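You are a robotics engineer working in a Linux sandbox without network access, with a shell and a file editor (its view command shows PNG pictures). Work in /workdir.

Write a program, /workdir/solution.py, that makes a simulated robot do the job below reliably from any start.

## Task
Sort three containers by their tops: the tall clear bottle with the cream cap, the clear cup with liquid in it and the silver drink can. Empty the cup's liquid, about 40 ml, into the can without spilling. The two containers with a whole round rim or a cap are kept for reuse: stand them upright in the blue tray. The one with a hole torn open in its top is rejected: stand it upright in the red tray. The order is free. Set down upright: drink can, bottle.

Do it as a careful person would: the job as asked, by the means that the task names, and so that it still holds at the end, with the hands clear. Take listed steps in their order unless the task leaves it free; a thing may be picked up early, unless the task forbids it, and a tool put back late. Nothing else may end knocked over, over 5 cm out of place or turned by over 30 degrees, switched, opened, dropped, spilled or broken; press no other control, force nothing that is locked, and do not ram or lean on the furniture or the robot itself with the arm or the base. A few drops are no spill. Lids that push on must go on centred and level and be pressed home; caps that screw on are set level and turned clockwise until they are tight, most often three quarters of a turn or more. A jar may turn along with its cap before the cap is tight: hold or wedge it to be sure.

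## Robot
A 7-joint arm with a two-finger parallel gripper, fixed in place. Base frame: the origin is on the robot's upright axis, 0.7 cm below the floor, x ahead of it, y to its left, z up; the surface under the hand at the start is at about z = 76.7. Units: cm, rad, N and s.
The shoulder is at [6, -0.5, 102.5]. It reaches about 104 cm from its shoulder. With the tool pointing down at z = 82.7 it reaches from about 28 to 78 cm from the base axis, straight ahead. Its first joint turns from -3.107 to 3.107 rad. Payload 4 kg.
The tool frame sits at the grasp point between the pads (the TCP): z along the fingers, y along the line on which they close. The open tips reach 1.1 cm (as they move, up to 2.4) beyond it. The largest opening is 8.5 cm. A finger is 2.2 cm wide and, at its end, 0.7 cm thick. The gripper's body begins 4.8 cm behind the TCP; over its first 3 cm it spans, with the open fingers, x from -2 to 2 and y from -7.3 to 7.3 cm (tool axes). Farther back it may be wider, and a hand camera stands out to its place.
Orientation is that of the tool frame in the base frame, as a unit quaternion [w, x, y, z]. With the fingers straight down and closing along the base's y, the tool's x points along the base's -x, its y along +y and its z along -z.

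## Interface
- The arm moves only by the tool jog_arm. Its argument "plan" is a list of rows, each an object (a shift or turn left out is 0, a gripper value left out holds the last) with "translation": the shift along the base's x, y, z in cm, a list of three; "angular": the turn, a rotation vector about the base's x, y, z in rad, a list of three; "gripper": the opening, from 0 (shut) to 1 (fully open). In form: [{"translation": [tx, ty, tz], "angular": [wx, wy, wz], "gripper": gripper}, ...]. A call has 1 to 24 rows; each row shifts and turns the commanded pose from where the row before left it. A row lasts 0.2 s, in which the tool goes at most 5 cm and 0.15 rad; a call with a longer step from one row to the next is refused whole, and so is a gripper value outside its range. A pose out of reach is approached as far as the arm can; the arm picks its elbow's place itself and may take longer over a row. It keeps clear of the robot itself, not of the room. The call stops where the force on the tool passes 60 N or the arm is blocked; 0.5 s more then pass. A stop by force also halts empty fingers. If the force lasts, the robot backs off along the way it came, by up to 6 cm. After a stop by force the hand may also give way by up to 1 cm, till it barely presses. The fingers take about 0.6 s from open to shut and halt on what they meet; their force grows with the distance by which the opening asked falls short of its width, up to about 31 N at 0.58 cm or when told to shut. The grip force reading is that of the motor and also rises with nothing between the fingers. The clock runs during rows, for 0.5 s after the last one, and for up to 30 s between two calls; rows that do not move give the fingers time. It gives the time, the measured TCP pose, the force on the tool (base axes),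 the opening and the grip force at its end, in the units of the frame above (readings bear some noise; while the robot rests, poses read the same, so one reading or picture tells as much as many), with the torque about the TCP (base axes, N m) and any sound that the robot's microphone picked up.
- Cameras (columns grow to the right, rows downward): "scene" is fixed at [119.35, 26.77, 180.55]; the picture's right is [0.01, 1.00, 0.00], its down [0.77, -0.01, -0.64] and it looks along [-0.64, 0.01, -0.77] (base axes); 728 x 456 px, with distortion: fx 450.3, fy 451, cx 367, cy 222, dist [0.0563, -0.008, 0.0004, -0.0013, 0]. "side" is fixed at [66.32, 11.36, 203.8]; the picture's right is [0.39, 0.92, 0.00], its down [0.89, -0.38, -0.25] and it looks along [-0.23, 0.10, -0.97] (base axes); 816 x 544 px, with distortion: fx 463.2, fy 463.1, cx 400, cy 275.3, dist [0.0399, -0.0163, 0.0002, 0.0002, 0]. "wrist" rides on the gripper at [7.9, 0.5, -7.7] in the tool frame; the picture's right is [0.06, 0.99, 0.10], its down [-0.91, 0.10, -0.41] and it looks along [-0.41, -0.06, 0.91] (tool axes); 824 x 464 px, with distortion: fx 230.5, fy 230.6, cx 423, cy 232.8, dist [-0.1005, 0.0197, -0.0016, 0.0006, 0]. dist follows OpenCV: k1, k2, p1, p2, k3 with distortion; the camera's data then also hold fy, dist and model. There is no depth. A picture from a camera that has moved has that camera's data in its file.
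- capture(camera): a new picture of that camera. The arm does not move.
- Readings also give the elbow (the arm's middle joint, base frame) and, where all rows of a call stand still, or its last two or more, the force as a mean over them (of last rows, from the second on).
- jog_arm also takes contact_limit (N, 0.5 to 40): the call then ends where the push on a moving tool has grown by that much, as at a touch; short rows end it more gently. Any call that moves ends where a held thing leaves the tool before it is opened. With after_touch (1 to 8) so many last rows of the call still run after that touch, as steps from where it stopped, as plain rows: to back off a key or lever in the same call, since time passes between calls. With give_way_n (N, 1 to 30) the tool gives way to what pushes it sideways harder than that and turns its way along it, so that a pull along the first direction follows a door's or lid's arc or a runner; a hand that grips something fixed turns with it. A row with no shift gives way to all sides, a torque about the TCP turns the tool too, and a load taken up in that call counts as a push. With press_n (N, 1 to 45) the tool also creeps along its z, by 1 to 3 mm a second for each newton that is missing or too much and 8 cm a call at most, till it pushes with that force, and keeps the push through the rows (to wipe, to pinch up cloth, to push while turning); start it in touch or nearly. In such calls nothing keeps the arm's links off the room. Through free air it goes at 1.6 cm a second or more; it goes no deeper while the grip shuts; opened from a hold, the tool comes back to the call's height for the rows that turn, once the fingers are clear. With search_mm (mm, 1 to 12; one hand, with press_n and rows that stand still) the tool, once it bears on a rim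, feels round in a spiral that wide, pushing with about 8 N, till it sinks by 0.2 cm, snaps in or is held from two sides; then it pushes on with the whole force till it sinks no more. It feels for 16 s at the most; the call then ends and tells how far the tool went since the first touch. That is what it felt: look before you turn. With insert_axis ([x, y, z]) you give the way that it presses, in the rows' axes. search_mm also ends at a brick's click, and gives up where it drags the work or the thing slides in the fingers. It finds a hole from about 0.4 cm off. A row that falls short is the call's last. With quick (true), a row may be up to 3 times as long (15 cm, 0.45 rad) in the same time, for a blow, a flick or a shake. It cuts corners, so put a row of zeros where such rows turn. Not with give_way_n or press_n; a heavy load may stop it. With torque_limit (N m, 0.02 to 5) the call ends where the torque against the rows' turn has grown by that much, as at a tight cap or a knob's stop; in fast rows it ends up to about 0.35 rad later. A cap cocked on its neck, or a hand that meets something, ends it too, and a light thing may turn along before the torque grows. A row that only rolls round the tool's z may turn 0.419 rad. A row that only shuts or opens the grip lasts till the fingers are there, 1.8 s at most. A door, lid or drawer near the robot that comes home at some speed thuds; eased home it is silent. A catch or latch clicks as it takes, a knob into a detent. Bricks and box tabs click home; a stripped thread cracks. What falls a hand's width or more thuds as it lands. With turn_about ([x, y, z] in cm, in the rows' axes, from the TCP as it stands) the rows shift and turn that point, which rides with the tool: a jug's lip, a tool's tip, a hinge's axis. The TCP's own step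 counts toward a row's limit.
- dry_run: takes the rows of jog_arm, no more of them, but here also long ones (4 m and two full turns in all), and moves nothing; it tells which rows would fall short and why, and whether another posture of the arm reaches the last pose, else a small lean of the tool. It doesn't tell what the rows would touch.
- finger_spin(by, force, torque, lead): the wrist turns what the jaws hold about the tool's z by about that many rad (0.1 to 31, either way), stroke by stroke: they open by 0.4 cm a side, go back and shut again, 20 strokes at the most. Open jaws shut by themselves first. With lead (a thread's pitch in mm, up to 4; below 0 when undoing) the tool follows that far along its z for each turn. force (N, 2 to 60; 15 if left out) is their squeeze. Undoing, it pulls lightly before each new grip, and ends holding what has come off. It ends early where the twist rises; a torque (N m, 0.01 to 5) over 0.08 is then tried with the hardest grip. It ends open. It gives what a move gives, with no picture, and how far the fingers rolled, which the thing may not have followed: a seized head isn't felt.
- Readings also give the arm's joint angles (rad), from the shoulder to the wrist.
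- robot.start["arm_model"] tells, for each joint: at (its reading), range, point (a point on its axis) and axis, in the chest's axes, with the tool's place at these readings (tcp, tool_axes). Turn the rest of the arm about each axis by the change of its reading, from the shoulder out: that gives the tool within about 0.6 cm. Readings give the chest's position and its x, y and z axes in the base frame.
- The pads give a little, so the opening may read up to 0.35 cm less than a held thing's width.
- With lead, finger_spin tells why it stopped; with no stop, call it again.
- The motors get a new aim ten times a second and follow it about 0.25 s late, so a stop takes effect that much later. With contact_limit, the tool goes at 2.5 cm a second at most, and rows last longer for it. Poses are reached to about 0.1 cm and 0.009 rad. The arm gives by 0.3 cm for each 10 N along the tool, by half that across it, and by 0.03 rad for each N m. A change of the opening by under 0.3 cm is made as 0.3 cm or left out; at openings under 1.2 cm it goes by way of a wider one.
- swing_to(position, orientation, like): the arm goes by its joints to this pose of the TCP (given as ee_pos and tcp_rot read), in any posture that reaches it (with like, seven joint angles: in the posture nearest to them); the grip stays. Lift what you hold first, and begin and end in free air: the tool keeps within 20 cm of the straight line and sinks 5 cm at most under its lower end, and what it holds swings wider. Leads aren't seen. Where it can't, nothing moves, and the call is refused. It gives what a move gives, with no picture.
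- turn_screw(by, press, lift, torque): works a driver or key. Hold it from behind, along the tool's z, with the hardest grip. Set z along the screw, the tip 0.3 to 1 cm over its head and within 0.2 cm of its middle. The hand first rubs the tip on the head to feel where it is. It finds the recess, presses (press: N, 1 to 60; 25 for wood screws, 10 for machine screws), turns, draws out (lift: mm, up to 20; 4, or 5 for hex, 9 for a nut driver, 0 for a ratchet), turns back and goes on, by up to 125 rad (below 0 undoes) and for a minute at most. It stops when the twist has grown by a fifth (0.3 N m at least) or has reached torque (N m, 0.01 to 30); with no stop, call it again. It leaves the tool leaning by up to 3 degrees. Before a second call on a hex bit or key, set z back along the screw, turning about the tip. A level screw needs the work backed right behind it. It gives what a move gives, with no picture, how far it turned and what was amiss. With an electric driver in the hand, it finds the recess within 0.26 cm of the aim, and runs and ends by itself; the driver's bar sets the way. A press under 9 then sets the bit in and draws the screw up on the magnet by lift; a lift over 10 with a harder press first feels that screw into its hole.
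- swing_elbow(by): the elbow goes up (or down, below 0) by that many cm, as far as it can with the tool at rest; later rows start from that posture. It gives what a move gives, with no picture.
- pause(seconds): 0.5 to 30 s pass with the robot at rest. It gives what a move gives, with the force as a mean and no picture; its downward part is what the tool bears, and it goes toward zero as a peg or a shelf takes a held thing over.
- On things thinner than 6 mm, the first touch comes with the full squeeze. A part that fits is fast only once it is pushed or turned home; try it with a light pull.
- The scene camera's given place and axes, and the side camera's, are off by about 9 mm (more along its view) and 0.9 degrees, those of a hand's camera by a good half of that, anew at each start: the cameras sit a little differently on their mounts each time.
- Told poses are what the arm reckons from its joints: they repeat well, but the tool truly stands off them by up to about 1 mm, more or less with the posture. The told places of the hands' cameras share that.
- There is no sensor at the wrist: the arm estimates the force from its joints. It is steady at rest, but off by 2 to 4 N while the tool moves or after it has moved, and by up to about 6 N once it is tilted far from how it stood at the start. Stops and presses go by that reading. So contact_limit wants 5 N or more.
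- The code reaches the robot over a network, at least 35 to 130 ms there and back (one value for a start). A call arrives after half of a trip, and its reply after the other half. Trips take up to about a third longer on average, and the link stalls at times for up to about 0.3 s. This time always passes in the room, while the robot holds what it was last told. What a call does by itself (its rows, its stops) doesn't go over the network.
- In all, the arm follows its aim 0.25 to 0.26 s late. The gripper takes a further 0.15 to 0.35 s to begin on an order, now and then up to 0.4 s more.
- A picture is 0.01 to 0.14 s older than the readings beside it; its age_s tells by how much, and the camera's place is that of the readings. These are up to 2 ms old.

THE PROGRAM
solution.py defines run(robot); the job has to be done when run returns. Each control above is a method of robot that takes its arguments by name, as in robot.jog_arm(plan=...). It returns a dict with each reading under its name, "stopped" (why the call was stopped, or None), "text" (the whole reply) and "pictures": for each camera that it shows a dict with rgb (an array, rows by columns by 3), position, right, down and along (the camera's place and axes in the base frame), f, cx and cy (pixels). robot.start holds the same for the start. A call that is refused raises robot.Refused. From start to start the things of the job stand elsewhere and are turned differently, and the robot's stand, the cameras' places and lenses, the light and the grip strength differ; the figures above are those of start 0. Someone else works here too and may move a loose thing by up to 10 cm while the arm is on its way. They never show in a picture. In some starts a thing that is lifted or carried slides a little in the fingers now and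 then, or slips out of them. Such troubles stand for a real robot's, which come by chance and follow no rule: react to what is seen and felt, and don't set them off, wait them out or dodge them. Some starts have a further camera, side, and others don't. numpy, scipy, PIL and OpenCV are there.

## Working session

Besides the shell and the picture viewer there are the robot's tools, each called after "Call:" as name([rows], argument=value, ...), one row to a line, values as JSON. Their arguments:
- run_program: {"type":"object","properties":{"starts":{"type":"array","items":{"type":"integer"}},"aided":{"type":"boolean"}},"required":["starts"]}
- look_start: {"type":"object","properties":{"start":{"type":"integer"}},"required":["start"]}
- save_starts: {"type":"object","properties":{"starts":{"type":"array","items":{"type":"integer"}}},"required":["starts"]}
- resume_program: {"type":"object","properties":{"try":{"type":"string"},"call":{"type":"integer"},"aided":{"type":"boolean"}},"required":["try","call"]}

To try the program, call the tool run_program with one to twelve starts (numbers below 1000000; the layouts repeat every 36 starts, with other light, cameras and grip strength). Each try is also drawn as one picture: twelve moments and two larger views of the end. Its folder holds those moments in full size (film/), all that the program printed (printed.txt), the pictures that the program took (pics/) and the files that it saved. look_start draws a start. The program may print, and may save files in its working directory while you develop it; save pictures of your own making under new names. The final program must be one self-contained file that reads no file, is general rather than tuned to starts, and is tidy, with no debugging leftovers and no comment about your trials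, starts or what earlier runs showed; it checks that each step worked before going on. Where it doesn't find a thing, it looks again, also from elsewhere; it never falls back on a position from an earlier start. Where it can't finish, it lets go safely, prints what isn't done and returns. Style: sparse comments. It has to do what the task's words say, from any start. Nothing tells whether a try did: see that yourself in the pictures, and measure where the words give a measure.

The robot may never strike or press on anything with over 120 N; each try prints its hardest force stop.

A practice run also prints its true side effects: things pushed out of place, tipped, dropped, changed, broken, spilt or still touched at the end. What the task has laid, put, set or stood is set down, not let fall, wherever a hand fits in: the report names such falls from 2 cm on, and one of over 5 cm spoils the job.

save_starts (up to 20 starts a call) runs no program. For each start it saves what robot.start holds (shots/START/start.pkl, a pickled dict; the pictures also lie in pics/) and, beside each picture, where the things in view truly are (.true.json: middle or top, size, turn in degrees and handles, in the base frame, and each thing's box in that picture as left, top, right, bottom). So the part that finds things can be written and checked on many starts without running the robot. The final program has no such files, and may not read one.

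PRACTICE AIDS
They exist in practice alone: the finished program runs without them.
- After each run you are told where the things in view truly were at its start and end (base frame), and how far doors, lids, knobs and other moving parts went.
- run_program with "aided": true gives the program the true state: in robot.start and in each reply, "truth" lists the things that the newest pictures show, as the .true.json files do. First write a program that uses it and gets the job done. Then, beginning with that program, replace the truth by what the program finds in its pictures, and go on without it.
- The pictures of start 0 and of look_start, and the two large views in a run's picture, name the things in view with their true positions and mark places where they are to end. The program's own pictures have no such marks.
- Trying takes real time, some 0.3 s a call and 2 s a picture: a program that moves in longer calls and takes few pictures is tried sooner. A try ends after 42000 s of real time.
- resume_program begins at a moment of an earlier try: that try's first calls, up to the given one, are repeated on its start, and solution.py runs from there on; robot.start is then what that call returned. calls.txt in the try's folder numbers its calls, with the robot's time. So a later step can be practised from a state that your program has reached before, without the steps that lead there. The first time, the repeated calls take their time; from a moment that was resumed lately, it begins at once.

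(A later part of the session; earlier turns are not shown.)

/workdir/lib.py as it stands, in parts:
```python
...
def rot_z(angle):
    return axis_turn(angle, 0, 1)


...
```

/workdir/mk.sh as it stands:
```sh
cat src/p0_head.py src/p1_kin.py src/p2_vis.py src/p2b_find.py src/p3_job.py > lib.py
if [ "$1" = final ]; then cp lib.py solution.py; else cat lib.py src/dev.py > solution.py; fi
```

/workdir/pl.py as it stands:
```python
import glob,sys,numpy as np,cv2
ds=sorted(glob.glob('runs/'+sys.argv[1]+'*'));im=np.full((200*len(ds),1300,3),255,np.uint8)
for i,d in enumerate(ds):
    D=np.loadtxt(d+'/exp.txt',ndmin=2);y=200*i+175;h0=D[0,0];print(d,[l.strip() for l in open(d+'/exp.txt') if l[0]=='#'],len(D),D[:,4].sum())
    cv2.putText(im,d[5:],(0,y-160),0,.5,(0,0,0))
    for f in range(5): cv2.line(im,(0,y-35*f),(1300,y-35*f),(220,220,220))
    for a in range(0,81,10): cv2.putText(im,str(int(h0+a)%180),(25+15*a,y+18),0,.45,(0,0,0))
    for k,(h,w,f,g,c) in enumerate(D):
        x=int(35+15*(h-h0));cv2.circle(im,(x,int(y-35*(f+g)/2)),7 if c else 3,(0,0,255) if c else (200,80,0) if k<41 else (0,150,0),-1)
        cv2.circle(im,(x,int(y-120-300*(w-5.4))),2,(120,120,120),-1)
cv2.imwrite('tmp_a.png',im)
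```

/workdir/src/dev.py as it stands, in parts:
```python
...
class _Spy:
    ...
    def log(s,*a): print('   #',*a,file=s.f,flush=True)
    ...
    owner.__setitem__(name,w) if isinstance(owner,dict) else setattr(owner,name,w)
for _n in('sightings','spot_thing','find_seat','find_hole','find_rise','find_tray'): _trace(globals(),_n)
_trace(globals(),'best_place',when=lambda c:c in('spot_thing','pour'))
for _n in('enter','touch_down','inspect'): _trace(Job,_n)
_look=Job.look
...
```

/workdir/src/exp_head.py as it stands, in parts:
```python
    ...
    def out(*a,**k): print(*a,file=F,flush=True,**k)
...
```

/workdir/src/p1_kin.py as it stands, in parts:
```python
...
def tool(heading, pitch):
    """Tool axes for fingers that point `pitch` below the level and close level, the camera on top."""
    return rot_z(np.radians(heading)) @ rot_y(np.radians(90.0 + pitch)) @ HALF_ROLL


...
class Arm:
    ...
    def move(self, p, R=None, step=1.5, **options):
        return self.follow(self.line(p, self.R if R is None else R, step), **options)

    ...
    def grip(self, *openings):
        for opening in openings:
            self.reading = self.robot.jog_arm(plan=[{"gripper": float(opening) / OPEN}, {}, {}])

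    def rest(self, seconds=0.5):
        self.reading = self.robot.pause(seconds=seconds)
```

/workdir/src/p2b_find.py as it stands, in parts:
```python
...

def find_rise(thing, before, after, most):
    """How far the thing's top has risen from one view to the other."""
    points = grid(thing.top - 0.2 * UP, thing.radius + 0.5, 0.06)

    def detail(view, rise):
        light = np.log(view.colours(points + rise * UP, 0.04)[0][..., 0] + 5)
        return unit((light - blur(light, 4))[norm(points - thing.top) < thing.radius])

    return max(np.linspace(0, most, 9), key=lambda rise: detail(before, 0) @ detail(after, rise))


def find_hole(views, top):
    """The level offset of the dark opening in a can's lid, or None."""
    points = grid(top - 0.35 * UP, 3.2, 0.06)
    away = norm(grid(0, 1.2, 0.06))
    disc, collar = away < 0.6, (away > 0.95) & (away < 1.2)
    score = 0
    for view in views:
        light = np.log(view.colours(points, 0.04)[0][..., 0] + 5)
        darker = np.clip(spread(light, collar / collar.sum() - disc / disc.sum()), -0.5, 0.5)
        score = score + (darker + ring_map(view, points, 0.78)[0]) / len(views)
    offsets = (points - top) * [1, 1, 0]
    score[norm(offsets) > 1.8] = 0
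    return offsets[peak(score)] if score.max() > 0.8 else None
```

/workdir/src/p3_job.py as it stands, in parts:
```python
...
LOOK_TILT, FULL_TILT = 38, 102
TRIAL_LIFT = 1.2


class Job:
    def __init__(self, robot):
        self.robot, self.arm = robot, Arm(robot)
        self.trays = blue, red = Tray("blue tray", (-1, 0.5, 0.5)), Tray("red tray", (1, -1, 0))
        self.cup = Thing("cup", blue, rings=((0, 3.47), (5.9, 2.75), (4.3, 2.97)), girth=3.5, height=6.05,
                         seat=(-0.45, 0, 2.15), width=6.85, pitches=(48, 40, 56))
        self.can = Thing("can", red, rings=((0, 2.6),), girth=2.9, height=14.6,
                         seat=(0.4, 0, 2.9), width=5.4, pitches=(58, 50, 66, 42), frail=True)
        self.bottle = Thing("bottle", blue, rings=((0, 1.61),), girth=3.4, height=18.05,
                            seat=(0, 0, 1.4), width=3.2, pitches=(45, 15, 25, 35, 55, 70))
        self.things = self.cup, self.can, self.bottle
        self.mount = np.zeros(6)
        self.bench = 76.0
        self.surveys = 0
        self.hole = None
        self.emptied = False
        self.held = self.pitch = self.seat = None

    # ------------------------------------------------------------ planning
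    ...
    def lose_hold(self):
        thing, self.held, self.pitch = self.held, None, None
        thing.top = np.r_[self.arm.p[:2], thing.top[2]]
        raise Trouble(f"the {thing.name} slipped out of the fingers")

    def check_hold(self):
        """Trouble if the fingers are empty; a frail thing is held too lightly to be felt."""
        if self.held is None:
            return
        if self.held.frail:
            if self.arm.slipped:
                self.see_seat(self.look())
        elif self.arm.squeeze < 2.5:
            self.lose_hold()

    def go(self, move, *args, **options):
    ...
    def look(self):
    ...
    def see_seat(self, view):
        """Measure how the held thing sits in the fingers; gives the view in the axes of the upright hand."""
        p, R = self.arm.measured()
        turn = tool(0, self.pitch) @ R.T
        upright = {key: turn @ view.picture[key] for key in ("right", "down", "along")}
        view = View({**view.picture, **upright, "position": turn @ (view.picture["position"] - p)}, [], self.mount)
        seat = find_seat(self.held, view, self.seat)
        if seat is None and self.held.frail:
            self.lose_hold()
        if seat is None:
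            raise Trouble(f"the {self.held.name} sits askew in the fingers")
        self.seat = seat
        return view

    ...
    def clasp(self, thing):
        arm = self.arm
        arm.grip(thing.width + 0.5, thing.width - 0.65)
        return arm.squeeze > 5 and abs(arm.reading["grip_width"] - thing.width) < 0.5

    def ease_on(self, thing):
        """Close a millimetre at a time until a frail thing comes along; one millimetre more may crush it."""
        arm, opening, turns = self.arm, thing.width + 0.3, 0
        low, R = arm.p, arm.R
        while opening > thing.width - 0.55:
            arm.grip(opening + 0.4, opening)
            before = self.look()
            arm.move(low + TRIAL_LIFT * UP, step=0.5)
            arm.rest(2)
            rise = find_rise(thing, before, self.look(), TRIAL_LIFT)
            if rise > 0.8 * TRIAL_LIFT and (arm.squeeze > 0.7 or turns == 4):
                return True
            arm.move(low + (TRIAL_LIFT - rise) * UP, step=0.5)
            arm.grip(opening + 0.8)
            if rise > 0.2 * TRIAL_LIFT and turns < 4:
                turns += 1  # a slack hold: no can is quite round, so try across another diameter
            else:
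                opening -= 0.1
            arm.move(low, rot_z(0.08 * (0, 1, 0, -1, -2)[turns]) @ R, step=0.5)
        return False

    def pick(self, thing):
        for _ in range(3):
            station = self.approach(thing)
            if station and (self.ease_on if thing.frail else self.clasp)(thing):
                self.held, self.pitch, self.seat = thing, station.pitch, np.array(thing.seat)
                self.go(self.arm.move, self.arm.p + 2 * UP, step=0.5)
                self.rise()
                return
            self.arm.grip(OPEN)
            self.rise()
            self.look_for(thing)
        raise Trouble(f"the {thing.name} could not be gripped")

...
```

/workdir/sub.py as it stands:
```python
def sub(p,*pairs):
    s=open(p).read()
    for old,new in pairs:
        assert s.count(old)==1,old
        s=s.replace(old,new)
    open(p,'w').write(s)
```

Call:
run_program(starts=[27,3,135,2], aided=true)

```text
start 27: the program ran to its end; ended at 421 s after 334 calls; force stops 0; side effects: none; picture: runs/034_start27/film.png
truly, at the start (base frame, cm): alcohol dipping cup middle [34.9, -9.6, 79.9], turned 88.0 degrees; empty drink can middle [44.8, -5.8, 84.2], turned 22.0 degrees; blue sorting tray middle [49.8, 32.3, 78.9], turned 64.0 degrees; red sorting tray middle [41.3, 64.3, 78.9], turned 86.0 degrees; alcohol bottle middle [89.5, 9.0, 86.5], turned -162.0 degrees; grey heating plate plug middle [58.2, 11.9, 80.1], turned -6.0 degrees; power strip switch middle [62.3, 11.5, 79.8], turned to -11.0 degrees (shut -11.0, open 11.0)
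truly, at the end (base frame, cm): alcohol dipping cup middle [34.9, -9.6, 79.9], turned 88.0 degrees; empty drink can middle [44.9, -5.7, 84.2], turned 21.0 degrees; blue sorting tray middle [49.8, 32.3, 78.9], turned 64.0 degrees; red sorting tray middle [41.3, 64.3, 78.9], turned 86.0 degrees; alcohol bottle middle [89.5, 9.0, 86.5], turned -162.0 degrees; grey heating plate cord middle [56.0, -14.4, 77.7]; white charging lead middle [64.0, 2.3, 81.1]; grey heating plate plug middle [58.2, 11.9, 80.1], turned -6.0 degrees; white charging plug middle [63.9, -10.8, 77.3], turned 80.0 degrees; grey USB plug middle [66.0, 11.1, 84.2], turned -6.0 degrees; power strip switch middle [62.3, 11.5, 79.8], turned to -11.0 degrees (shut -11.0, open 11.0); blue test phone middle [63.2, -18.5, 77.3], turned 84.0 degrees; white phone charger middle [66.0, 11.1, 81.2], turned -6.0 degrees; yellow power strip middle [63.8, 11.3, 78.3], turned -6.0 degrees; brown power strip cord middle [50.9, -31.8, 77.5]; clear screw pot middle [70.5, -15.7, 78.3], turned -96.0 degrees
truly, parts that move: power strip switch turns from -11 (shut) to 11 (open) degrees: -11 at the start, -11 to -11 on the way, -11 at the end

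start 3: the program ran to its end; ended at 430 s after 334 calls; force stops 0; side effects: none; picture: runs/034_start3/film.png
truly, at the start (base frame, cm): alcohol dipping cup middle [41.6, 1.2, 79.2], turned 148.0 degrees; empty drink can middle [42.7, 9.9, 83.5], turned 122.0 degrees; blue sorting tray middle [41.0, 29.6, 78.2], turned 96.0 degrees; red sorting tray middle [27.9, 50.7, 78.2], turned 8.0 degrees; alcohol bottle middle [83.4, 15.2, 85.8], turned -155.0 degrees
truly, at the end (base frame, cm): alcohol dipping cup middle [41.6, 1.2, 79.2], turned 148.0 degrees; empty drink can middle [43.0, 10.1, 83.5], turned 121.0 degrees; blue sorting tray middle [41.0, 29.6, 78.2], turned 96.0 degrees; red sorting tray middle [27.9, 50.7, 78.2], turned 8.0 degrees; alcohol bottle middle [83.4, 15.2, 85.8], turned -155.0 degrees; grey heating plate plug middle [51.9, 14.3, 79.4], turned 1.0 degrees; grey USB plug middle [59.7, 14.5, 83.5], turned 1.0 degrees; power strip switch middle [56.0, 14.4, 79.1], turned to -11.0 degrees (shut -11.0, open 11.0); white charging lead middle [58.8, 5.7, 80.3]; white phone charger middle [59.7, 14.5, 80.5], turned 1.0 degrees; yellow power strip middle [57.5, 14.4, 77.6], turned 1.0 degrees; black iron plug middle [63.3, 14.5, 79.4], turned 1.0 degrees; grey heating plate cord middle [52.9, -12.1, 77.0]; white charging plug middle [60.3, -7.5, 76.6], turned 88.0 degrees; dark green phone board middle [72.1, 14.4, 77.5], turned -89.0 degrees; blue test phone middle [60.5, -15.2, 76.6], turned 91.0 degrees
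truly, parts that move: power strip switch turns from -11 (shut) to 11 (open) degrees: -11 at the start, -11 to -11 on the way, -11 at the end

start 135: the program ran to its end; ended at 445 s after 335 calls; force stops 0; side effects: none; picture: runs/034_start135/film.png
truly, at the start (base frame, cm): alcohol dipping cup middle [34.9, -9.6, 79.9], turned 88.0 degrees; empty drink can middle [44.8, -5.8, 84.2], turned 22.0 degrees; blue sorting tray middle [49.8, 32.3, 78.9], turned 64.0 degrees; red sorting tray middle [41.3, 64.3, 78.9], turned 86.0 degrees; alcohol bottle middle [89.5, 9.0, 86.5], turned -162.0 degrees; grey heating plate plug middle [58.2, 11.9, 80.1], turned -6.0 degrees; grey USB plug middle [66.0, 11.1, 84.2], turned -6.0 degrees; white charging lead middle [64.0, 2.3, 81.1]; power strip switch middle [62.3, 11.5, 79.8], turned to -11.0 degrees (shut -11.0, open 11.0); white phone charger middle [66.0, 11.1, 81.2], turned -6.0 degrees; yellow power strip middle [63.8, 11.3, 78.3], turned -6.0 degrees; black iron plug middle [69.6, 10.7, 80.1], turned -6.0 degrees; grey heating plate cord middle [56.0, -14.4, 77.7]
truly, at the end (base frame, cm): alcohol dipping cup middle [34.9, -9.6, 79.9], turned 88.0 degrees; empty drink can middle [44.8, -5.8, 84.2], turned 22.0 degrees; blue sorting tray middle [49.8, 32.3, 78.9], turned 64.0 degrees; red sorting tray middle [41.3, 64.3, 78.9], turned 86.0 degrees; alcohol bottle middle [89.5, 9.0, 86.5], turned -162.0 degrees; grey heating plate cord middle [56.0, -14.4, 77.7]; white charging lead middle [64.0, 2.3, 81.1]; grey heating plate plug middle [58.2, 11.9, 80.1], turned -6.0 degrees; white charging plug middle [63.9, -10.8, 77.3], turned 80.0 degrees; grey USB plug middle [66.0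, 11.1, 84.2], turned -6.0 degrees; power strip switch middle [62.3, 11.5, 79.8], turned to -11.0 degrees (shut -11.0, open 11.0); blue test phone middle [63.2, -18.5, 77.3], turned 84.0 degrees; white phone charger middle [66.0, 11.1, 81.2], turned -6.0 degrees; yellow power strip middle [63.8, 11.3, 78.3], turned -6.0 degrees; brown power strip cord middle [50.9, -31.8, 77.5]; black iron plug middle [69.6, 10.7, 80.1], turned -6.0 degrees
truly, parts that move: power strip switch turns from -11 (shut) to 11 (open) degrees: -11 at the start, -11 to -11 on the way, -11 at the end

start 2: the program ran to its end; ended at 424 s after 334 calls; force stops 0; side effects: none; picture: runs/034_start2/film.png
truly, at the start (base frame, cm): alcohol dipping cup middle [34.5, -13.5, 79.9], turned 73.0 degrees; empty drink can middle [36.3, 7.8, 84.2], turned 103.0 degrees; blue sorting tray middle [37.8, 21.2, 78.9], turned -103.0 degrees; red sorting tray middle [41.6, 43.7, 78.9], turned 5.0 degrees; alcohol bottle middle [85.5, 8.7, 86.5], turned -162.0 degrees; grey heating plate plug middle [54.2, 11.7, 80.0], turned -6.0 degrees; grey USB plug middle [62.0, 10.9, 84.1], turned -6.0 degrees; white charging lead middle [60.0, 2.3, 81.0]
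truly, at the end (base frame, cm): alcohol dipping cup middle [34.5, -13.5, 79.9], turned 73.0 degrees; empty drink can middle [36.6, 7.8, 84.2], turned 101.0 degrees; blue sorting tray middle [37.8, 21.2, 78.9], turned -103.0 degrees; red sorting tray middle [41.6, 43.7, 78.9], turned 5.0 degrees; alcohol bottle middle [85.5, 8.7, 86.5], turned -162.0 degrees; grey heating plate plug middle [54.2, 11.7, 80.0], turned -6.0 degrees; grey USB plug middle [62.0, 10.9, 84.1], turned -6.0 degrees; power strip switch middle [58.3, 11.2, 79.8], turned to -11.0 degrees (shut -11.0, open 11.0); white charging lead middle [60.0, 2.3, 81.0]; white phone charger middle [62.0, 10.9, 81.1], turned -6.0 degrees; yellow power strip middle [59.8, 11.1, 78.3], turned -6.0 degrees; black iron plug middle [65.5, 10.5, 80.0], turned -6.0 degrees; grey heating plate cord middle [51.9, -14.6, 77.6]; white charging plug middle [59.8, -11.0, 77.3], turned 81.0 degrees; blue test phone middle [59.0, -18.7, 77.3], turned 84.0 degrees
truly, parts that move: power strip switch turns from -11 (shut) to 11 (open) degrees: -11 at the start, -11 to -11 on the way, -11 at the end
```

```bash
cd /workdir && python3 pl.py 034
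```

```text
runs/034_start135 ['# 51.49812058851855 22.0', '# 22.0'] 81 0.0
runs/034_start2 ['# 84.4359749789752 103.0', '# 101.0'] 81 0.0
runs/034_start27 ['# 51.49812058851855 22.0', '# 21.0'] 81 0.0
runs/034_start3 ['# 75.09647827915765 122.0', '# 121.0'] 81 0.0
```

View /workdir/tmp_a.png

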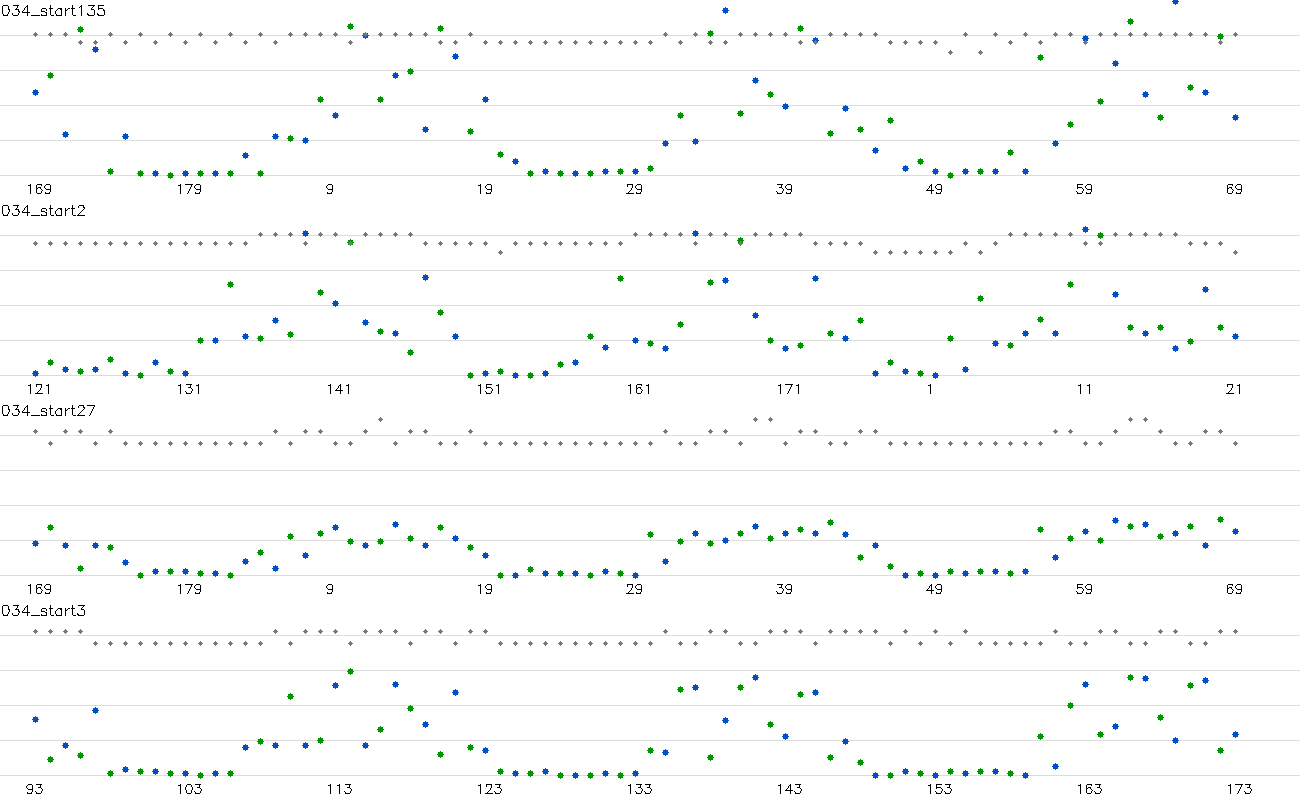

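```bash
cd /workdir && rm -rf src_bak34 && cp -r src src_bak34 && python3 - <<'EOF'
from sub import sub
import re
s=open('src/p3_job.py').read()
a=s.index('    def ease_on(self, thing):');b=s.index('    def pick(self, thing):')
s=s[:a]+'''    def pinch(self, thing, station, turn, opening):
        """The squeeze on the thing at this opening, with the hand turned about it."""
        arm, heading = self.arm, station.heading + turn
        arm.grip(opening + 0.5)
        if not arm.move(thing.top - rot_z(np.radians(heading)) @ thing.seat, tool(heading, station.pitch)):
            return 0.0
        arm.grip(opening)
        return arm.feel()

    def ease_on(self, thing, station):
        """Feel for a frail thing's widest diameter and hold it lightly there; a millimetre more may crush it."""
        fan, turns = np.linspace(-18, 18, 9), np.arange(-15, 16)
        weights = np.exp(-((turns[:, None] - fan) / 7) ** 2)
        for opening in thing.width + np.linspace(0.2, -0.3, 6):
            felt = [min(self.pinch(thing, station, turn, opening), 1) for turn in fan]
            firm = weights @ felt / weights.sum(1).max()
            if firm.max() > 0.35:
                self.opening = opening
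                return any(self.pinch(thing, station, turns[firm.argmax()], opening) > least for least in (1.5, 1, 1, 0.6))
        return False

'''+s[b:]
open('src/p3_job.py','w').write(s)
sub('src/p3_job.py',
("TRIAL_LIFT = 1.2\n",""),
("        self.held = self.pitch = self.seat = None\n","        self.held = self.pitch = self.seat = self.opening = None\n"),
("(self.ease_on if thing.frail else self.clasp)(thing)","(self.ease_on(thing, station) if thing.frail else self.clasp(thing))"),
('''        """Trouble if the fingers are empty; a frail thing is held too lightly to be felt."""
        if self.held is None:
            return
        if self.held.frail:
            if self.arm.slipped:
                self.see_seat(self.look())
        elif self.arm.squeeze < 2.5:
            self.lose_hold()
''','''        """Trouble if the fingers are empty; a light hold that has gone slack is tightened, once."""
        arm = self.arm
        if self.held is None:
            return
        if self.opening is None:
            if arm.squeeze < 2 and arm.feel() < 1:
                self.lose_hold()
        elif arm.squeeze < 0.7 and arm.feel() < 0.45:
            arm.grip(self.opening - 0.3)
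            self.opening = None
            self.check_hold()
            self.see_seat(self.look())
'''),
('''        if seat is None and self.held.frail:
            self.lose_hold()
''',''),
('''        arm.grip(thing.width + 0.5, thing.width - 0.65)
''','''        arm.grip(thing.width + 0.5, thing.width - 0.65)
        self.opening = None
'''))
sub('src/p1_kin.py',
('''        self.reading = self.robot.pause(seconds=seconds)
''','''        self.reading = self.robot.pause(seconds=seconds)

    def feel(self):
        """The squeeze as the mean of three readings."""
        total = self.squeeze
        for _ in range(2):
            self.rest()
            total += self.squeeze
        return total / 3
'''))
s=open('src/p2b_find.py').read()
a=s.index('def find_rise(');b=s.index('def find_hole(')
open('src/p2b_find.py','w').write(s[:a]+s[b:])
sub('src/dev.py',("'find_hole','find_rise',","'find_hole',"),("for _n in('enter','touch_down','inspect')","for _n in('enter','touch_down','inspect','pinch')"))
EOF
cat > cs.py <<'EOF'
import sys,glob,re,os
for d in sorted(glob.glob('runs/'+sys.argv[1]+'*')):
    L=open(d+'/log.txt').read().split('\n');P=[];out=[];on=False
    for l in L:
        m=re.search(r' g ([\d.]+) ([\d.]+)',l)
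        if '# pinch' in l: P.append(float(l.split('-> ')[1]));out=[];on=True;t0=t
        if m: t=float(l.split()[2])
        if 'capture stand can' in l: on=False
        if not on: continue
        if m and float(m[1])<5.8: out.append(m[2]+('L' if 'left the tool' in l else 'T' if 'STOP' in l else ''))
        if 'touch_down' in l: out.append('td'+l.split('-> ')[1]+' %ds'%(t-t0))
        if 'find_seat' in l: out.append('seat'+l.split('-> ')[1].replace(' ',''))
    k=(len(P)-1)//9*9
    print(d[9:],'free',max(P[:k-9],default=0),'|',*['%.1f'%x for x in P[k-9:k]],'|',*['%.1f'%x for x in P[k:]],'|',*out,open(d+'/printed.txt').read().strip().replace('\n',' ')[:200])
EOF
sh mk.sh; python3 -c "import solution"
```

```text
(no output)
```

Call:
run_program(starts=[27,29,35,3,135,17,24,21,6,2], aided=true)

```text
start 27: the program ran to its end; ended at 582 s after 335 calls; force stops 0; side effects: none; picture: runs/035_start27/film.png
truly, at the start (base frame, cm): alcohol dipping cup middle [34.9, -9.6, 79.9], turned 88.0 degrees; empty drink can middle [44.8, -5.8, 84.2], turned 22.0 degrees; blue sorting tray middle [49.8, 32.3, 78.9], turned 64.0 degrees; red sorting tray middle [41.3, 64.3, 78.9], turned 86.0 degrees; alcohol bottle middle [89.5, 9.0, 86.5], turned -162.0 degrees; grey heating plate plug middle [58.2, 11.9, 80.1], turned -6.0 degrees; power strip switch middle [62.3, 11.5, 79.8], turned to -11.0 degrees (shut -11.0, open 11.0)
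truly, at the end (base frame, cm): alcohol dipping cup middle [45.5, 34.3, 80.3], turned 143.0 degrees; empty drink can middle [41.3, 64.2, 84.6], turned 77.0 degrees; blue sorting tray middle [49.8, 32.3, 78.9], turned 64.0 degrees; red sorting tray middle [41.3, 64.3, 78.9], turned 86.0 degrees; alcohol bottle middle [54.1, 30.3, 85.7], turned -126.0 degrees; bottle cap middle [54.1, 30.3, 93.9], turned -126.0 degrees; grey heating plate plug middle [58.2, 11.9, 80.1], turned -6.0 degrees; power strip switch middle [62.3, 11.5, 79.8], turned to -11.0 degrees (shut -11.0, open 11.0); grey USB plug middle [66.0, 11.1, 84.2], turned -6.0 degrees; white phone charger middle [66.0, 11.1, 81.2], turned -6.0 degrees; yellow power strip middle [63.8, 11.3, 78.3], turned -6.0 degrees; black iron plug middle [69.6, 10.7, 80.1], turned -6.0 degrees; white charging lead middle [64.0, 2.3, 81.1]
truly, parts that move: power strip switch turns from -11 (shut) to 11 (open) degrees: -11 at the start, -11 to -11 on the way, -11 at the end; heating plate switch turns from -11 (shut) to 11 (open) degrees: -11 at the start, -11 to -11 on the way, -11 at the end; pliers handle turns from 0 (shut) to 32 (open) degrees: 0 at the start, 0 to 0 on the way, 0 at the end; tweezer leaf turns from 0 (shut) to 4 (open) degrees: -0 at the start, -0 to -0 on the way, -0 at the end; soldering iron switch turns from -11 (shut) to 11 (open) degrees: -11 at the start, -11 to -11 on the way, -11 at the end; parts scale tare button slides from 0 (shut) to 2 (open) mm: -0 at the start, -0 to -0 on the way, -0 at the end

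start 29: the program ran to its end; ended at 607 s after 327 calls; force stops 0; side effects: none; picture: runs/035_start29/film.png
truly, at the start (base frame, cm): alcohol dipping cup middle [46.0, -4.9, 79.3], turned 119.0 degrees; empty drink can middle [30.4, 4.7, 83.5], turned -161.0 degrees; blue sorting tray middle [38.7, 39.0, 78.2], turned 89.0 degrees; red sorting tray middle [31.6, 60.7, 78.2], turned -162.0 degrees; alcohol bottle middle [87.4, 23.2, 85.8], turned -154.0 degrees; grey heating plate plug middle [56.0, 21.8, 79.4], turned 2.0 degrees; grey USB plug middle [63.8, 22.1, 83.5], turned 2.0 degrees; power strip switch middle [60.1, 21.9, 79.1], turned to -11.0 degrees (shut -11.0, open 11.0); white phone charger middle [63.8, 22.1, 80.5], turned 2.0 degrees; white charging lead middle [63.0, 13.3, 80.4]; yellow power strip middle [61.6, 22.0, 77.6], turned 2.0 degrees; black iron plug middle [67.4, 22.2, 79.4], turned 2.0 degrees
truly, at the end (base frame, cm): alcohol dipping cup middle [43.1, 39.2, 79.7], turned -160.0 degrees; empty drink can middle [31.6, 60.8, 83.9], turned -64.0 degrees; blue sorting tray middle [38.7, 39.0, 78.2], turned 89.0 degrees; red sorting tray middle [31.6, 60.7, 78.2], turned -162.0 degrees; alcohol bottle middle [33.9, 38.9, 85.0], turned -106.0 degrees; bottle cap middle [33.9, 38.9, 93.3], turned -106.0 degrees; grey heating plate plug middle [56.0, 21.8, 79.4], turned 2.0 degrees; grey USB plug middle [63.8, 22.1, 83.5], turned 2.0 degrees; power strip switch middle [60.1, 21.9, 79.1], turned to -11.0 degrees (shut -11.0, open 11.0); white phone charger middle [63.8, 22.1, 80.5], turned 2.0 degrees; yellow power strip middle [61.6, 22.0, 77.6], turned 2.0 degrees; white charging lead middle [63.0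, 13.3, 80.4]; black iron plug middle [67.4, 22.2, 79.4], turned 2.0 degrees
truly, parts that move: power strip switch turns from -11 (shut) to 11 (open) degrees: -11 at the start, -11 to -11 on the way, -11 at the end; heating plate switch turns from -11 (shut) to 11 (open) degrees: -11 at the start, -11 to -11 on the way, -11 at the end; tweezer leaf turns from 0 (shut) to 4 (open) degrees: -0 at the start, -0 to -0 on the way, -0 at the end; pliers handle turns from 0 (shut) to 32 (open) degrees: -0 at the start, -0 to -0 on the way, -0 at the end; soldering iron switch turns from -11 (shut) to 11 (open) degrees: -11 at the start, -11 to -11 on the way, -11 at the end; parts scale tare button slides from 0 (shut) to 2 (open) mm: -0 at the start, -0 to -0 on the way, -0 at the end

start 35: the program ran to its end; ended at 601 s after 339 calls; force stops 0; side effects: none; picture: runs/035_start35/film.png
truly, at the start (base frame, cm): alcohol dipping cup middle [33.9, -0.5, 78.4], turned 109.0 degrees; empty drink can middle [25.8, 5.3, 82.6], turned 151.0 degrees; blue sorting tray middle [39.1, 33.6, 77.3], turned -82.0 degrees; red sorting tray middle [39.1, 62.9, 77.3], turned 86.0 degrees; alcohol bottle middle [83.8, 13.3, 84.9], turned -159.0 degrees
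truly, at the end (base frame, cm): alcohol dipping cup middle [43.7, 34.3, 78.8], turned 33.0 degrees; empty drink can middle [39.2, 62.9, 83.0], turned -94.0 degrees; blue sorting tray middle [39.1, 33.6, 77.3], turned -82.0 degrees; red sorting tray middle [39.2, 62.9, 77.3], turned 86.0 degrees; alcohol bottle middle [34.4, 32.9, 84.1], turned -100.0 degrees; bottle cap middle [34.4, 32.9, 92.4], turned -100.0 degrees; grey heating plate plug middle [52.4, 14.6, 78.5], turned -3.0 degrees; grey USB plug middle [60.2, 14.2, 82.6], turned -3.0 degrees; power strip switch middle [56.5, 14.4, 78.2], turned to -11.0 degrees (shut -11.0, open 11.0); white phone charger middle [60.2, 14.2, 79.6], turned -3.0 degrees; yellow power strip middle [58.0, 14.3, 76.7], turned -3.0 degrees; black iron plug middle [63.8, 14.0, 78.5], turned -3.0 degrees; white charging lead middle [58.7, 5.5, 79.5]; white tablet frame middle [70.4, 34.3, 76.8], turned -94.0 degrees; beige rag middle [60.2, 54.8, 75.4], its own corners [[53.9, 61.5, 75.4], [52.0, 51.9, 75.4], [66.4, 48.3, 75.4], [68.3, 57.9, 75.5]], 100% lying open
truly, parts that move: heating plate switch turns from -11 (shut) to 11 (open) degrees: -11 at the start, -11 to -11 on the way, -11 at the end; power strip switch turns from -11 (shut) to 11 (open) degrees: -11 at the start, -11 to -11 on the way, -11 at the end; pliers handle turns from 0 (shut) to 32 (open) degrees: 0 at the start, 0 to 0 on the way, 0 at the end; tweezer leaf turns from 0 (shut) to 4 (open) degrees: -0 at the start, -0 to -0 on the way, -0 at the end; soldering iron switch turns from -11 (shut) to 11 (open) degrees: -11 at the start, -11 to -11 on the way, -11 at the end; parts scale tare button slides from 0 (shut) to 2 (open) mm: -0 at the start, -0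 to -0 on the way, -0 at the end

start 3: the program ran to its end; ended at 589 s after 333 calls; force stops 0; side effects: none; picture: runs/035_start3/film.png
truly, at the start (base frame, cm): alcohol dipping cup middle [41.6, 1.2, 79.2], turned 148.0 degrees; empty drink can middle [42.7, 9.9, 83.5], turned 122.0 degrees; blue sorting tray middle [41.0, 29.6, 78.2], turned 96.0 degrees; red sorting tray middle [27.9, 50.7, 78.2], turned 8.0 degrees; alcohol bottle middle [83.4, 15.2, 85.8], turned -155.0 degrees
truly, at the end (base frame, cm): alcohol dipping cup middle [45.7, 30.0, 79.6], turned 81.0 degrees; empty drink can middle [27.8, 50.8, 83.9], turned -157.0 degrees; blue sorting tray middle [41.0, 29.6, 78.2], turned 96.0 degrees; red sorting tray middle [27.9, 50.7, 78.2], turned 8.0 degrees; alcohol bottle middle [36.4, 29.0, 85.0], turned -102.0 degrees; bottle cap middle [36.4, 29.0, 93.2], turned -102.0 degrees; grey heating plate plug middle [51.9, 14.3, 79.4], turned 1.0 degrees; grey USB plug middle [59.7, 14.5, 83.5], turned 1.0 degrees; power strip switch middle [56.0, 14.4, 79.1], turned to -11.0 degrees (shut -11.0, open 11.0); white phone charger middle [59.7, 14.5, 80.5], turned 1.0 degrees; yellow power strip middle [57.5, 14.4, 77.6], turned 1.0 degrees; black iron plug middle [63.3, 14.5, 79.4], turned 1.0 degrees; white charging lead middle [58.8, 5.7, 80.3]; white tablet frame middle [69.6, 34.7, 77.7], turned -102.0 degrees; dark green phone board middle [72.1, 14.4, 77.5], turned -89.0 degrees; beige rag middle [56.9, 54.9, 76.3], its own corners [[50.1, 61.2, 76.3], [48.8, 51.4, 76.3], [63.5, 48.9, 76.3], [64.7, 58.6, 76.3]], 100% lying open
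truly, parts that move: heating plate switch turns from -11 (shut) to 11 (open) degrees: -11 at the start, -11 to -11 on the way, -11 at the end; power strip switch turns from -11 (shut) to 11 (open) degrees: -11 at the start, -11 to -11 on the way, -11 at the end; pliers handle turns from 0 (shut) to 32 (open) degrees: 0 at the start, 0 to 0 on the way, 0 at the end; tweezer leaf turns from 0 (shut) to 4 (open) degrees: -0 at the start, -0 to -0 on the way, -0 at the end; soldering iron switch turns from -11 (shut) to 11 (open) degrees: -11 at the start, -11 to -11 on the way, -11 at the end

start 135: the program ran to its end; ended at 590 s after 324 calls; force stops 0; side effects: none; picture: runs/035_start135/film.png
truly, at the start (base frame, cm): alcohol dipping cup middle [34.9, -9.6, 79.9], turned 88.0 degrees; empty drink can middle [44.8, -5.8, 84.2], turned 22.0 degrees; blue sorting tray middle [49.8, 32.3, 78.9], turned 64.0 degrees; red sorting tray middle [41.3, 64.3, 78.9], turned 86.0 degrees; alcohol bottle middle [89.5, 9.0, 86.5], turned -162.0 degrees; grey heating plate plug middle [58.2, 11.9, 80.1], turned -6.0 degrees; grey USB plug middle [66.0, 11.1, 84.2], turned -6.0 degrees; white charging lead middle [64.0, 2.3, 81.1]; power strip switch middle [62.3, 11.5, 79.8], turned to -11.0 degrees (shut -11.0, open 11.0); white phone charger middle [66.0, 11.1, 81.2], turned -6.0 degrees; yellow power strip middle [63.8, 11.3, 78.3], turned -6.0 degrees; black iron plug middle [69.6, 10.7, 80.1], turned -6.0 degrees; grey heating plate cord middle [56.0, -14.4, 77.7]
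truly, at the end (base frame, cm): alcohol dipping cup middle [45.5, 34.3, 80.3], turned 140.0 degrees; empty drink can middle [41.4, 64.4, 84.6], turned 80.0 degrees; blue sorting tray middle [49.8, 32.3, 78.9], turned 64.0 degrees; red sorting tray middle [41.3, 64.3, 78.9], turned 86.0 degrees; alcohol bottle middle [53.8, 30.4, 85.7], turned -125.0 degrees; bottle cap middle [53.8, 30.4, 93.9], turned -125.0 degrees; grey heating plate plug middle [58.2, 11.9, 80.1], turned -6.0 degrees; power strip switch middle [62.3, 11.5, 79.8], turned to -11.0 degrees (shut -11.0, open 11.0); grey USB plug middle [66.0, 11.1, 84.2], turned -6.0 degrees; white phone charger middle [66.0, 11.1, 81.2], turned -6.0 degrees; yellow power strip middle [63.8, 11.3, 78.3], turned -6.0 degrees; black iron plug middle [69.6, 10.7, 80.1], turned -6.0 degrees; white charging lead middle [64.0, 2.3, 81.1]
truly, parts that move: power strip switch turns from -11 (shut) to 11 (open) degrees: -11 at the start, -11 to -11 on the way, -11 at the end; heating plate switch turns from -11 (shut) to 11 (open) degrees: -11 at the start, -11 to -11 on the way, -11 at the end; pliers handle turns from 0 (shut) to 32 (open) degrees: 0 at the start, 0 to 0 on the way, 0 at the end; tweezer leaf turns from 0 (shut) to 4 (open) degrees: -0 at the start, -0 to -0 on the way, -0 at the end; soldering iron switch turns from -11 (shut) to 11 (open) degrees: -11 at the start, -11 to -11 on the way, -11 at the end; parts scale tare button slides from 0 (shut) to 2 (open) mm: -0 at the start, -0 to -0 on the way, -0 at the end

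start 17: the program ran to its end; ended at 592 s after 333 calls; force stops 0; side effects: none; picture: runs/035_start17/film.png
truly, at the start (base frame, cm): alcohol dipping cup middle [41.6, -6.7, 78.9], turned -164.0 degrees; empty drink can middle [28.5, 4.5, 83.2], turned 119.0 degrees; blue sorting tray middle [49.4, 19.0, 77.9], turned -108.0 degrees; red sorting tray middle [37.3, 44.4, 77.9], turned 121.0 degrees; alcohol bottle middle [86.5, 1.0, 85.5], turned -163.0 degrees
truly, at the end (base frame, cm): alcohol dipping cup middle [53.8, 17.7, 79.3], turned -115.0 degrees; empty drink can middle [37.1, 44.4, 83.6], turned -167.0 degrees; blue sorting tray middle [49.4, 19.0, 77.9], turned -108.0 degrees; red sorting tray middle [37.3, 44.4, 77.9], turned 121.0 degrees; alcohol bottle middle [44.8, 20.4, 84.7], turned -156.0 degrees; bottle cap middle [44.8, 20.4, 92.9], turned -156.0 degrees; grey USB plug middle [63.0, 3.7, 83.2], turned -7.0 degrees; grey heating plate plug middle [55.3, 4.6, 79.1], turned -7.0 degrees; white tablet frame middle [75.1, 23.5, 77.5], turned -108.0 degrees; white phone charger middle [63.0, 3.7, 80.2], turned -7.0 degrees; power strip switch middle [59.3, 4.1, 78.8], turned to -11.0 degrees (shut -11.0, open 11.0); beige rag middle [65.9, 44.1, 76.0], its own corners [[60.1, 51.3, 76.0], [57.5, 41.8, 76.0], [71.6, 37.2, 76.0], [74.2, 46.7, 76.0]], 100% lying open; yellow power strip middle [60.8, 4.0, 77.3], turned -7.0 degrees; black iron plug middle [66.6, 3.3, 79.1], turned -7.0 degrees; tweezer leaf middle [79.6, 38.6, 77.8], turned to -0.0 degrees (shut 0.0, open 4.0); curved tweezers middle [79.8, 38.6, 77.4], turned -73.0 degrees
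truly, parts that move: heating plate switch turns from -11 (shut) to 11 (open) degrees: -11 at the start, -11 to -11 on the way, -11 at the end; power strip switch turns from -11 (shut) to 11 (open) degrees: -11 at the start, -11 to -11 on the way, -11 at the end; pliers handle turns from 0 (shut) to 32 (open) degrees: 0 at the start, 0 to 0 on the way, 0 at the end; tweezer leaf turns from 0 (shut) to 4 (open) degrees: -0 at the start, -0 to -0 on the way, -0 at the end; soldering iron switch turns from -11 (shut) to 11 (open) degrees: -11 at the start, -11 to -11 on the way, -11 at the end

start 24: the program ran to its end; ended at 578 s after 334 calls; force stops 0; side effects: none; picture: runs/035_start24/film.png
truly, at the start (base frame, cm): alcohol dipping cup middle [2.4, -24.3, 78.5], turned 149.0 degrees; empty drink can middle [8.1, -35.5, 82.8], turned -20.0 degrees; blue sorting tray middle [32.7, -30.6, 77.5], turned -17.0 degrees; red sorting tray middle [56.7, -38.5, 77.5], turned 130.0 degrees; alcohol bottle middle [15.2, -83.8, 85.1], turned 111.0 degrees
truly, at the end (base frame, cm): alcohol dipping cup middle [31.3, -34.8, 78.9], turned 175.0 degrees; empty drink can middle [56.7, -38.5, 83.2], turned 17.0 degrees; blue sorting tray middle [32.7, -30.6, 77.5], turned -17.0 degrees; red sorting tray middle [56.7, -38.5, 77.5], turned 130.0 degrees; alcohol bottle middle [33.8, -26.2, 84.3], turned -169.0 degrees; bottle cap middle [33.8, -26.2, 92.5], turned -169.0 degrees; grey heating plate plug middle [16.7, -52.4, 78.6], turned -93.0 degrees; power strip switch middle [16.5, -56.5, 78.4], turned to -11.0 degrees (shut -11.0, open 11.0); grey USB plug middle [16.3, -60.2, 82.8], turned -93.0 degrees; white phone charger middle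 [16.3, -60.2, 79.7], turned -93.0 degrees; yellow power strip middle [16.4, -58.0, 76.9], turned -93.0 degrees; white charging lead middle [7.6, -58.6, 79.6]; black iron plug middle [16.1, -63.8, 78.6], turned -93.0 degrees
truly, parts that move: power strip switch turns from -11 (shut) to 11 (open) degrees: -11 at the start, -11 to -11 on the way, -11 at the end; pliers handle turns from 0 (shut) to 32 (open) degrees: -0 at the start, -0 to -0 on the way, -0 at the end; tweezer leaf turns from 0 (shut) to 4 (open) degrees: -0 at the start, -0 to -0 on the way, -0 at the end

start 21: the program ran to its end; ended at 819 s after 497 calls; force stops 0; side effects: none; picture: runs/035_start21/film.png
truly, at the start (base frame, cm): alcohol dipping cup middle [29.9, -12.3, 78.4], turned 137.0 degrees; empty drink can middle [43.8, -6.0, 82.7], turned -157.0 degrees; blue sorting tray middle [49.0, 21.3, 77.4], turned -30.0 degrees; red sorting tray middle [41.3, 49.3, 77.4], turned -168.0 degrees; alcohol bottle middle [85.7, -1.5, 85.0], turned -163.0 degrees
truly, at the end (base frame, cm): alcohol dipping cup middle [51.2, 25.7, 78.8], turned 167.0 degrees; empty drink can middle [41.3, 49.5, 83.1], turned -103.0 degrees; blue sorting tray middle [49.0, 21.3, 77.4], turned -30.0 degrees; red sorting tray middle [41.3, 49.3, 77.4], turned -168.0 degrees; alcohol bottle middle [46.7, 17.3, 84.2], turned -119.0 degrees; bottle cap middle [46.7, 17.3, 92.4], turned -119.0 degrees; grey heating plate plug middle [54.5, 1.9, 78.5], turned -7.0 degrees; grey USB plug middle [62.2, 1.0, 82.7], turned -7.0 degrees; power strip switch middle [58.6, 1.4, 78.3], turned to -11.0 degrees (shut -11.0, open 11.0); white phone charger middle [62.2, 1.0, 79.6], turned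 -7.0 degrees; yellow power strip middle [60.1, 1.3, 76.8], turned -7.0 degrees; black iron plug middle [65.8, 0.6, 78.5], turned -7.0 degrees; beige rag middle [65.0, 41.4, 75.5], its own corners [[59.2, 48.6, 75.5], [56.6, 39.1, 75.5], [70.7, 34.6, 75.5], [73.3, 44.1, 75.5]], 100% lying open; white charging lead middle [59.5, -7.7, 79.4]; white tablet frame middle [75.4, 18.1, 76.9], turned -104.0 degrees
truly, parts that move: heating plate switch turns from -11 (shut) to 11 (open) degrees: -11 at the start, -11 to -11 on the way, -11 at the end; power strip switch turns from -11 (shut) to 11 (open) degrees: -11 at the start, -11 to -11 on the way, -11 at the end; pliers handle turns from 0 (shut) to 32 (open) degrees: -0 at the start, -0 to -0 on the way, -0 at the end; tweezer leaf turns from 0 (shut) to 4 (open) degrees: -0 at the start, -0 to -0 on the way, -0 at the end; soldering iron switch turns from -11 (shut) to 11 (open) degrees: -11 at the start, -11 to -11 on the way, -11 at the end

start 6: the program ran to its end; ended at 592 s after 325 calls; force stops 0; side effects: none; picture: runs/035_start6/film.png
truly, at the start (base frame, cm): alcohol dipping cup middle [41.1, 7.5, 79.8], turned -104.0 degrees; empty drink can middle [39.2, 19.3, 84.0], turned 37.0 degrees; blue sorting tray middle [45.3, 41.7, 78.7], turned -23.0 degrees; red sorting tray middle [35.3, 70.2, 78.7], turned 127.0 degrees; alcohol bottle middle [84.5, 20.6, 86.3], turned -156.0 degrees; grey heating plate plug middle [53.1, 20.5, 79.9], turned 0.0 degrees; grey USB plug middle [60.9, 20.5, 84.0], turned 0.0 degrees
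truly, at the end (base frame, cm): alcohol dipping cup middle [43.3, 37.7, 80.2], turned -101.0 degrees; empty drink can middle [35.3, 70.2, 84.4], turned 45.0 degrees; blue sorting tray middle [45.3, 41.7, 78.7], turned -23.0 degrees; red sorting tray middle [35.3, 70.2, 78.7], turned 127.0 degrees; alcohol bottle middle [47.3, 46.0, 85.5], turned -123.0 degrees; bottle cap middle [47.3, 46.0, 93.8], turned -123.0 degrees; grey heating plate plug middle [53.1, 20.5, 79.9], turned 0.0 degrees; grey USB plug middle [60.9, 20.5, 84.0], turned 0.0 degrees; power strip switch middle [57.2, 20.5, 79.6], turned to -11.0 degrees (shut -11.0, open 11.0); white phone charger middle [60.9, 20.5, 81.0], turned 0.0 degrees; yellow power strip middle [58.7, 20.5, 78.1], turned 0.0 degrees; black iron plug middle [64.5, 20.4, 79.9], turned 0.0 degrees; white charging lead middle [60.8, 11.9, 81.0]; white tablet frame middle [69.4, 38.1, 78.3], turned -113.0 degrees
truly, parts that move: heating plate switch turns from -11 (shut) to 11 (open) degrees: -11 at the start, -11 to -11 on the way, -11 at the end; power strip switch turns from -11 (shut) to 11 (open) degrees: -11 at the start, -11 to -11 on the way, -11 at the end; tweezer leaf turns from 0 (shut) to 4 (open) degrees: -0 at the start, -0 to -0 on the way, -0 at the end; pliers handle turns from 0 (shut) to 32 (open) degrees: -0 at the start, -0 to -0 on the way, -0 at the end; soldering iron switch turns from -11 (shut) to 11 (open) degrees: -11 at the start, -11 to -11 on the way, -11 at the end; parts scale tare button slides from 0 (shut) to 2 (open) mm: -0 at the start, -0 to -0 on the way, -0 at the end

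start 2: the program ran to its end; ended at 589 s after 331 calls; force stops 0; side effects: none; picture: runs/035_start2/film.png
truly, at the start (base frame, cm): alcohol dipping cup middle [34.5, -13.5, 79.9], turned 73.0 degrees; empty drink can middle [36.3, 7.8, 84.2], turned 103.0 degrees; blue sorting tray middle [37.8, 21.2, 78.9], turned -103.0 degrees; red sorting tray middle [41.6, 43.7, 78.9], turned 5.0 degrees; alcohol bottle middle [85.5, 8.7, 86.5], turned -162.0 degrees; grey heating plate plug middle [54.2, 11.7, 80.0], turned -6.0 degrees; grey USB plug middle [62.0, 10.9, 84.1], turned -6.0 degrees; white charging lead middle [60.0, 2.3, 81.0]
truly, at the end (base frame, cm): alcohol dipping cup middle [42.5, 20.3, 80.3], turned 141.0 degrees; empty drink can middle [41.6, 43.6, 84.6], turned 177.0 degrees; blue sorting tray middle [37.8, 21.3, 78.9], turned -103.0 degrees; red sorting tray middle [41.6, 43.7, 78.9], turned 5.0 degrees; alcohol bottle middle [33.2, 22.2, 85.7], turned -99.0 degrees; bottle cap middle [33.2, 22.2, 93.9], turned -99.0 degrees; grey heating plate plug middle [54.2, 11.7, 80.0], turned -6.0 degrees; grey USB plug middle [62.0, 10.9, 84.1], turned -6.0 degrees; power strip switch middle [58.3, 11.2, 79.8], turned to -11.0 degrees (shut -11.0, open 11.0); white phone charger middle [62.0, 10.9, 81.1], turned -6.0 degrees; yellow power strip middle [59.8, 11.1, 78.3], turned -6.0 degrees; white charging lead middle [60.0, 2.3, 81.0]; black iron plug middle [65.5, 10.5, 80.0], turned -6.0 degrees; grey heating plate cord middle [51.9, -14.6, 77.6]; white charging plug middle [59.8, -11.0, 77.3], turned 81.0 degrees
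truly, parts that move: heating plate switch turns from -11 (shut) to 11 (open) degrees: -11 at the start, -11 to -11 on the way, -11 at the end; power strip switch turns from -11 (shut) to 11 (open) degrees: -11 at the start, -11 to -11 on the way, -11 at the end; pliers handle turns from 0 (shut) to 32 (open) degrees: 0 at the start, 0 to 0 on the way, 0 at the end; tweezer leaf turns from 0 (shut) to 4 (open) degrees: -0 at the start, -0 to -0 on the way, -0 at the end; soldering iron switch turns from -11 (shut) to 11 (open) degrees: -11 at the start, -11 to -11 on the way, -11 at the end; parts scale tare button slides from 0 (shut) to 2 (open) mm: -0 at the start, -0 to -0 on the way, -0 at the end
```

```bash
cd /workdir; python3 cs.py 035
```

```text
start135 free 0.4 | 0.5 0.9 1.6 5.0 1.8 0.1 0.4 0.8 1.2 | 4.7 | 4.5 4.8 4.7 4.8 5.4 4.9 td-0.4 29s 
start17 free 0.27 | 1.5 1.2 0.1 0.0 1.2 1.1 1.8 1.3 0.1 | 1.2 1.1 | 1.1 1.0 1.3 0.3 1.3 1.6 td-0.4 29s 
start2 free 0.43 | 0.1 1.2 1.3 1.0 2.6 0.0 0.9 1.6 2.2 | 1.0 3.6 | 3.5 4.2 3.4 3.7 4.0 3.8T td0.02 28s 
start21 free 2.8 | 0.1 0.0 0.0 0.2 0.1 0.1 0.8 2.8 0.9 | 1.3 0.1 1.4 1.0 1.8 | 2.3 2.8 2.5 2.3 2.3 3.4 td-0.4 28s 
start24 free 0.43 | 0.2 0.9 1.0 0.9 0.3 0.1 0.2 0.9 1.0 | 1.4 0.8 1.4 | 0.9 1.3 1.5 1.1 1.7 1.1T td0.05 27s 
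start27 free 0.4 | 0.3 0.4 1.1 1.5 0.7 0.4 0.2 0.8 0.6 | 1.4 0.9 1.4 | 1.8 1.8 1.2 1.8 1.4 2.1 td-0.4 28s 
start29 free 0.57 | 2.0 1.0 2.3 0.1 1.3 2.1 1.5 1.1 1.5 | 3.2 | 3.4 2.9 2.9 3.4 3.1 5.5 td-0.4 28s 
start3 free 0.37 | 1.6 1.1 3.0 0.9 1.3 0.1 1.3 1.4 2.7 | 1.6 | 1.2 1.5 1.2 1.5 1.0 1.9 td-0.4 27s 
start35 free 0.33 | 0.1 1.1 2.2 0.9 1.4 0.1 0.2 0.7 1.7 | 0.7 1.5 | 1.4 1.2 1.6 1.7 1.7 1.8 td-0.4 29s 
start6 free 0.1 | 0.1 0.0 0.5 2.7 0.5 1.6 0.1 1.3 0.7 | 2.2 | 1.8 1.9 2.0 2.1 2.2 2.7 td-0.4 28s 
```

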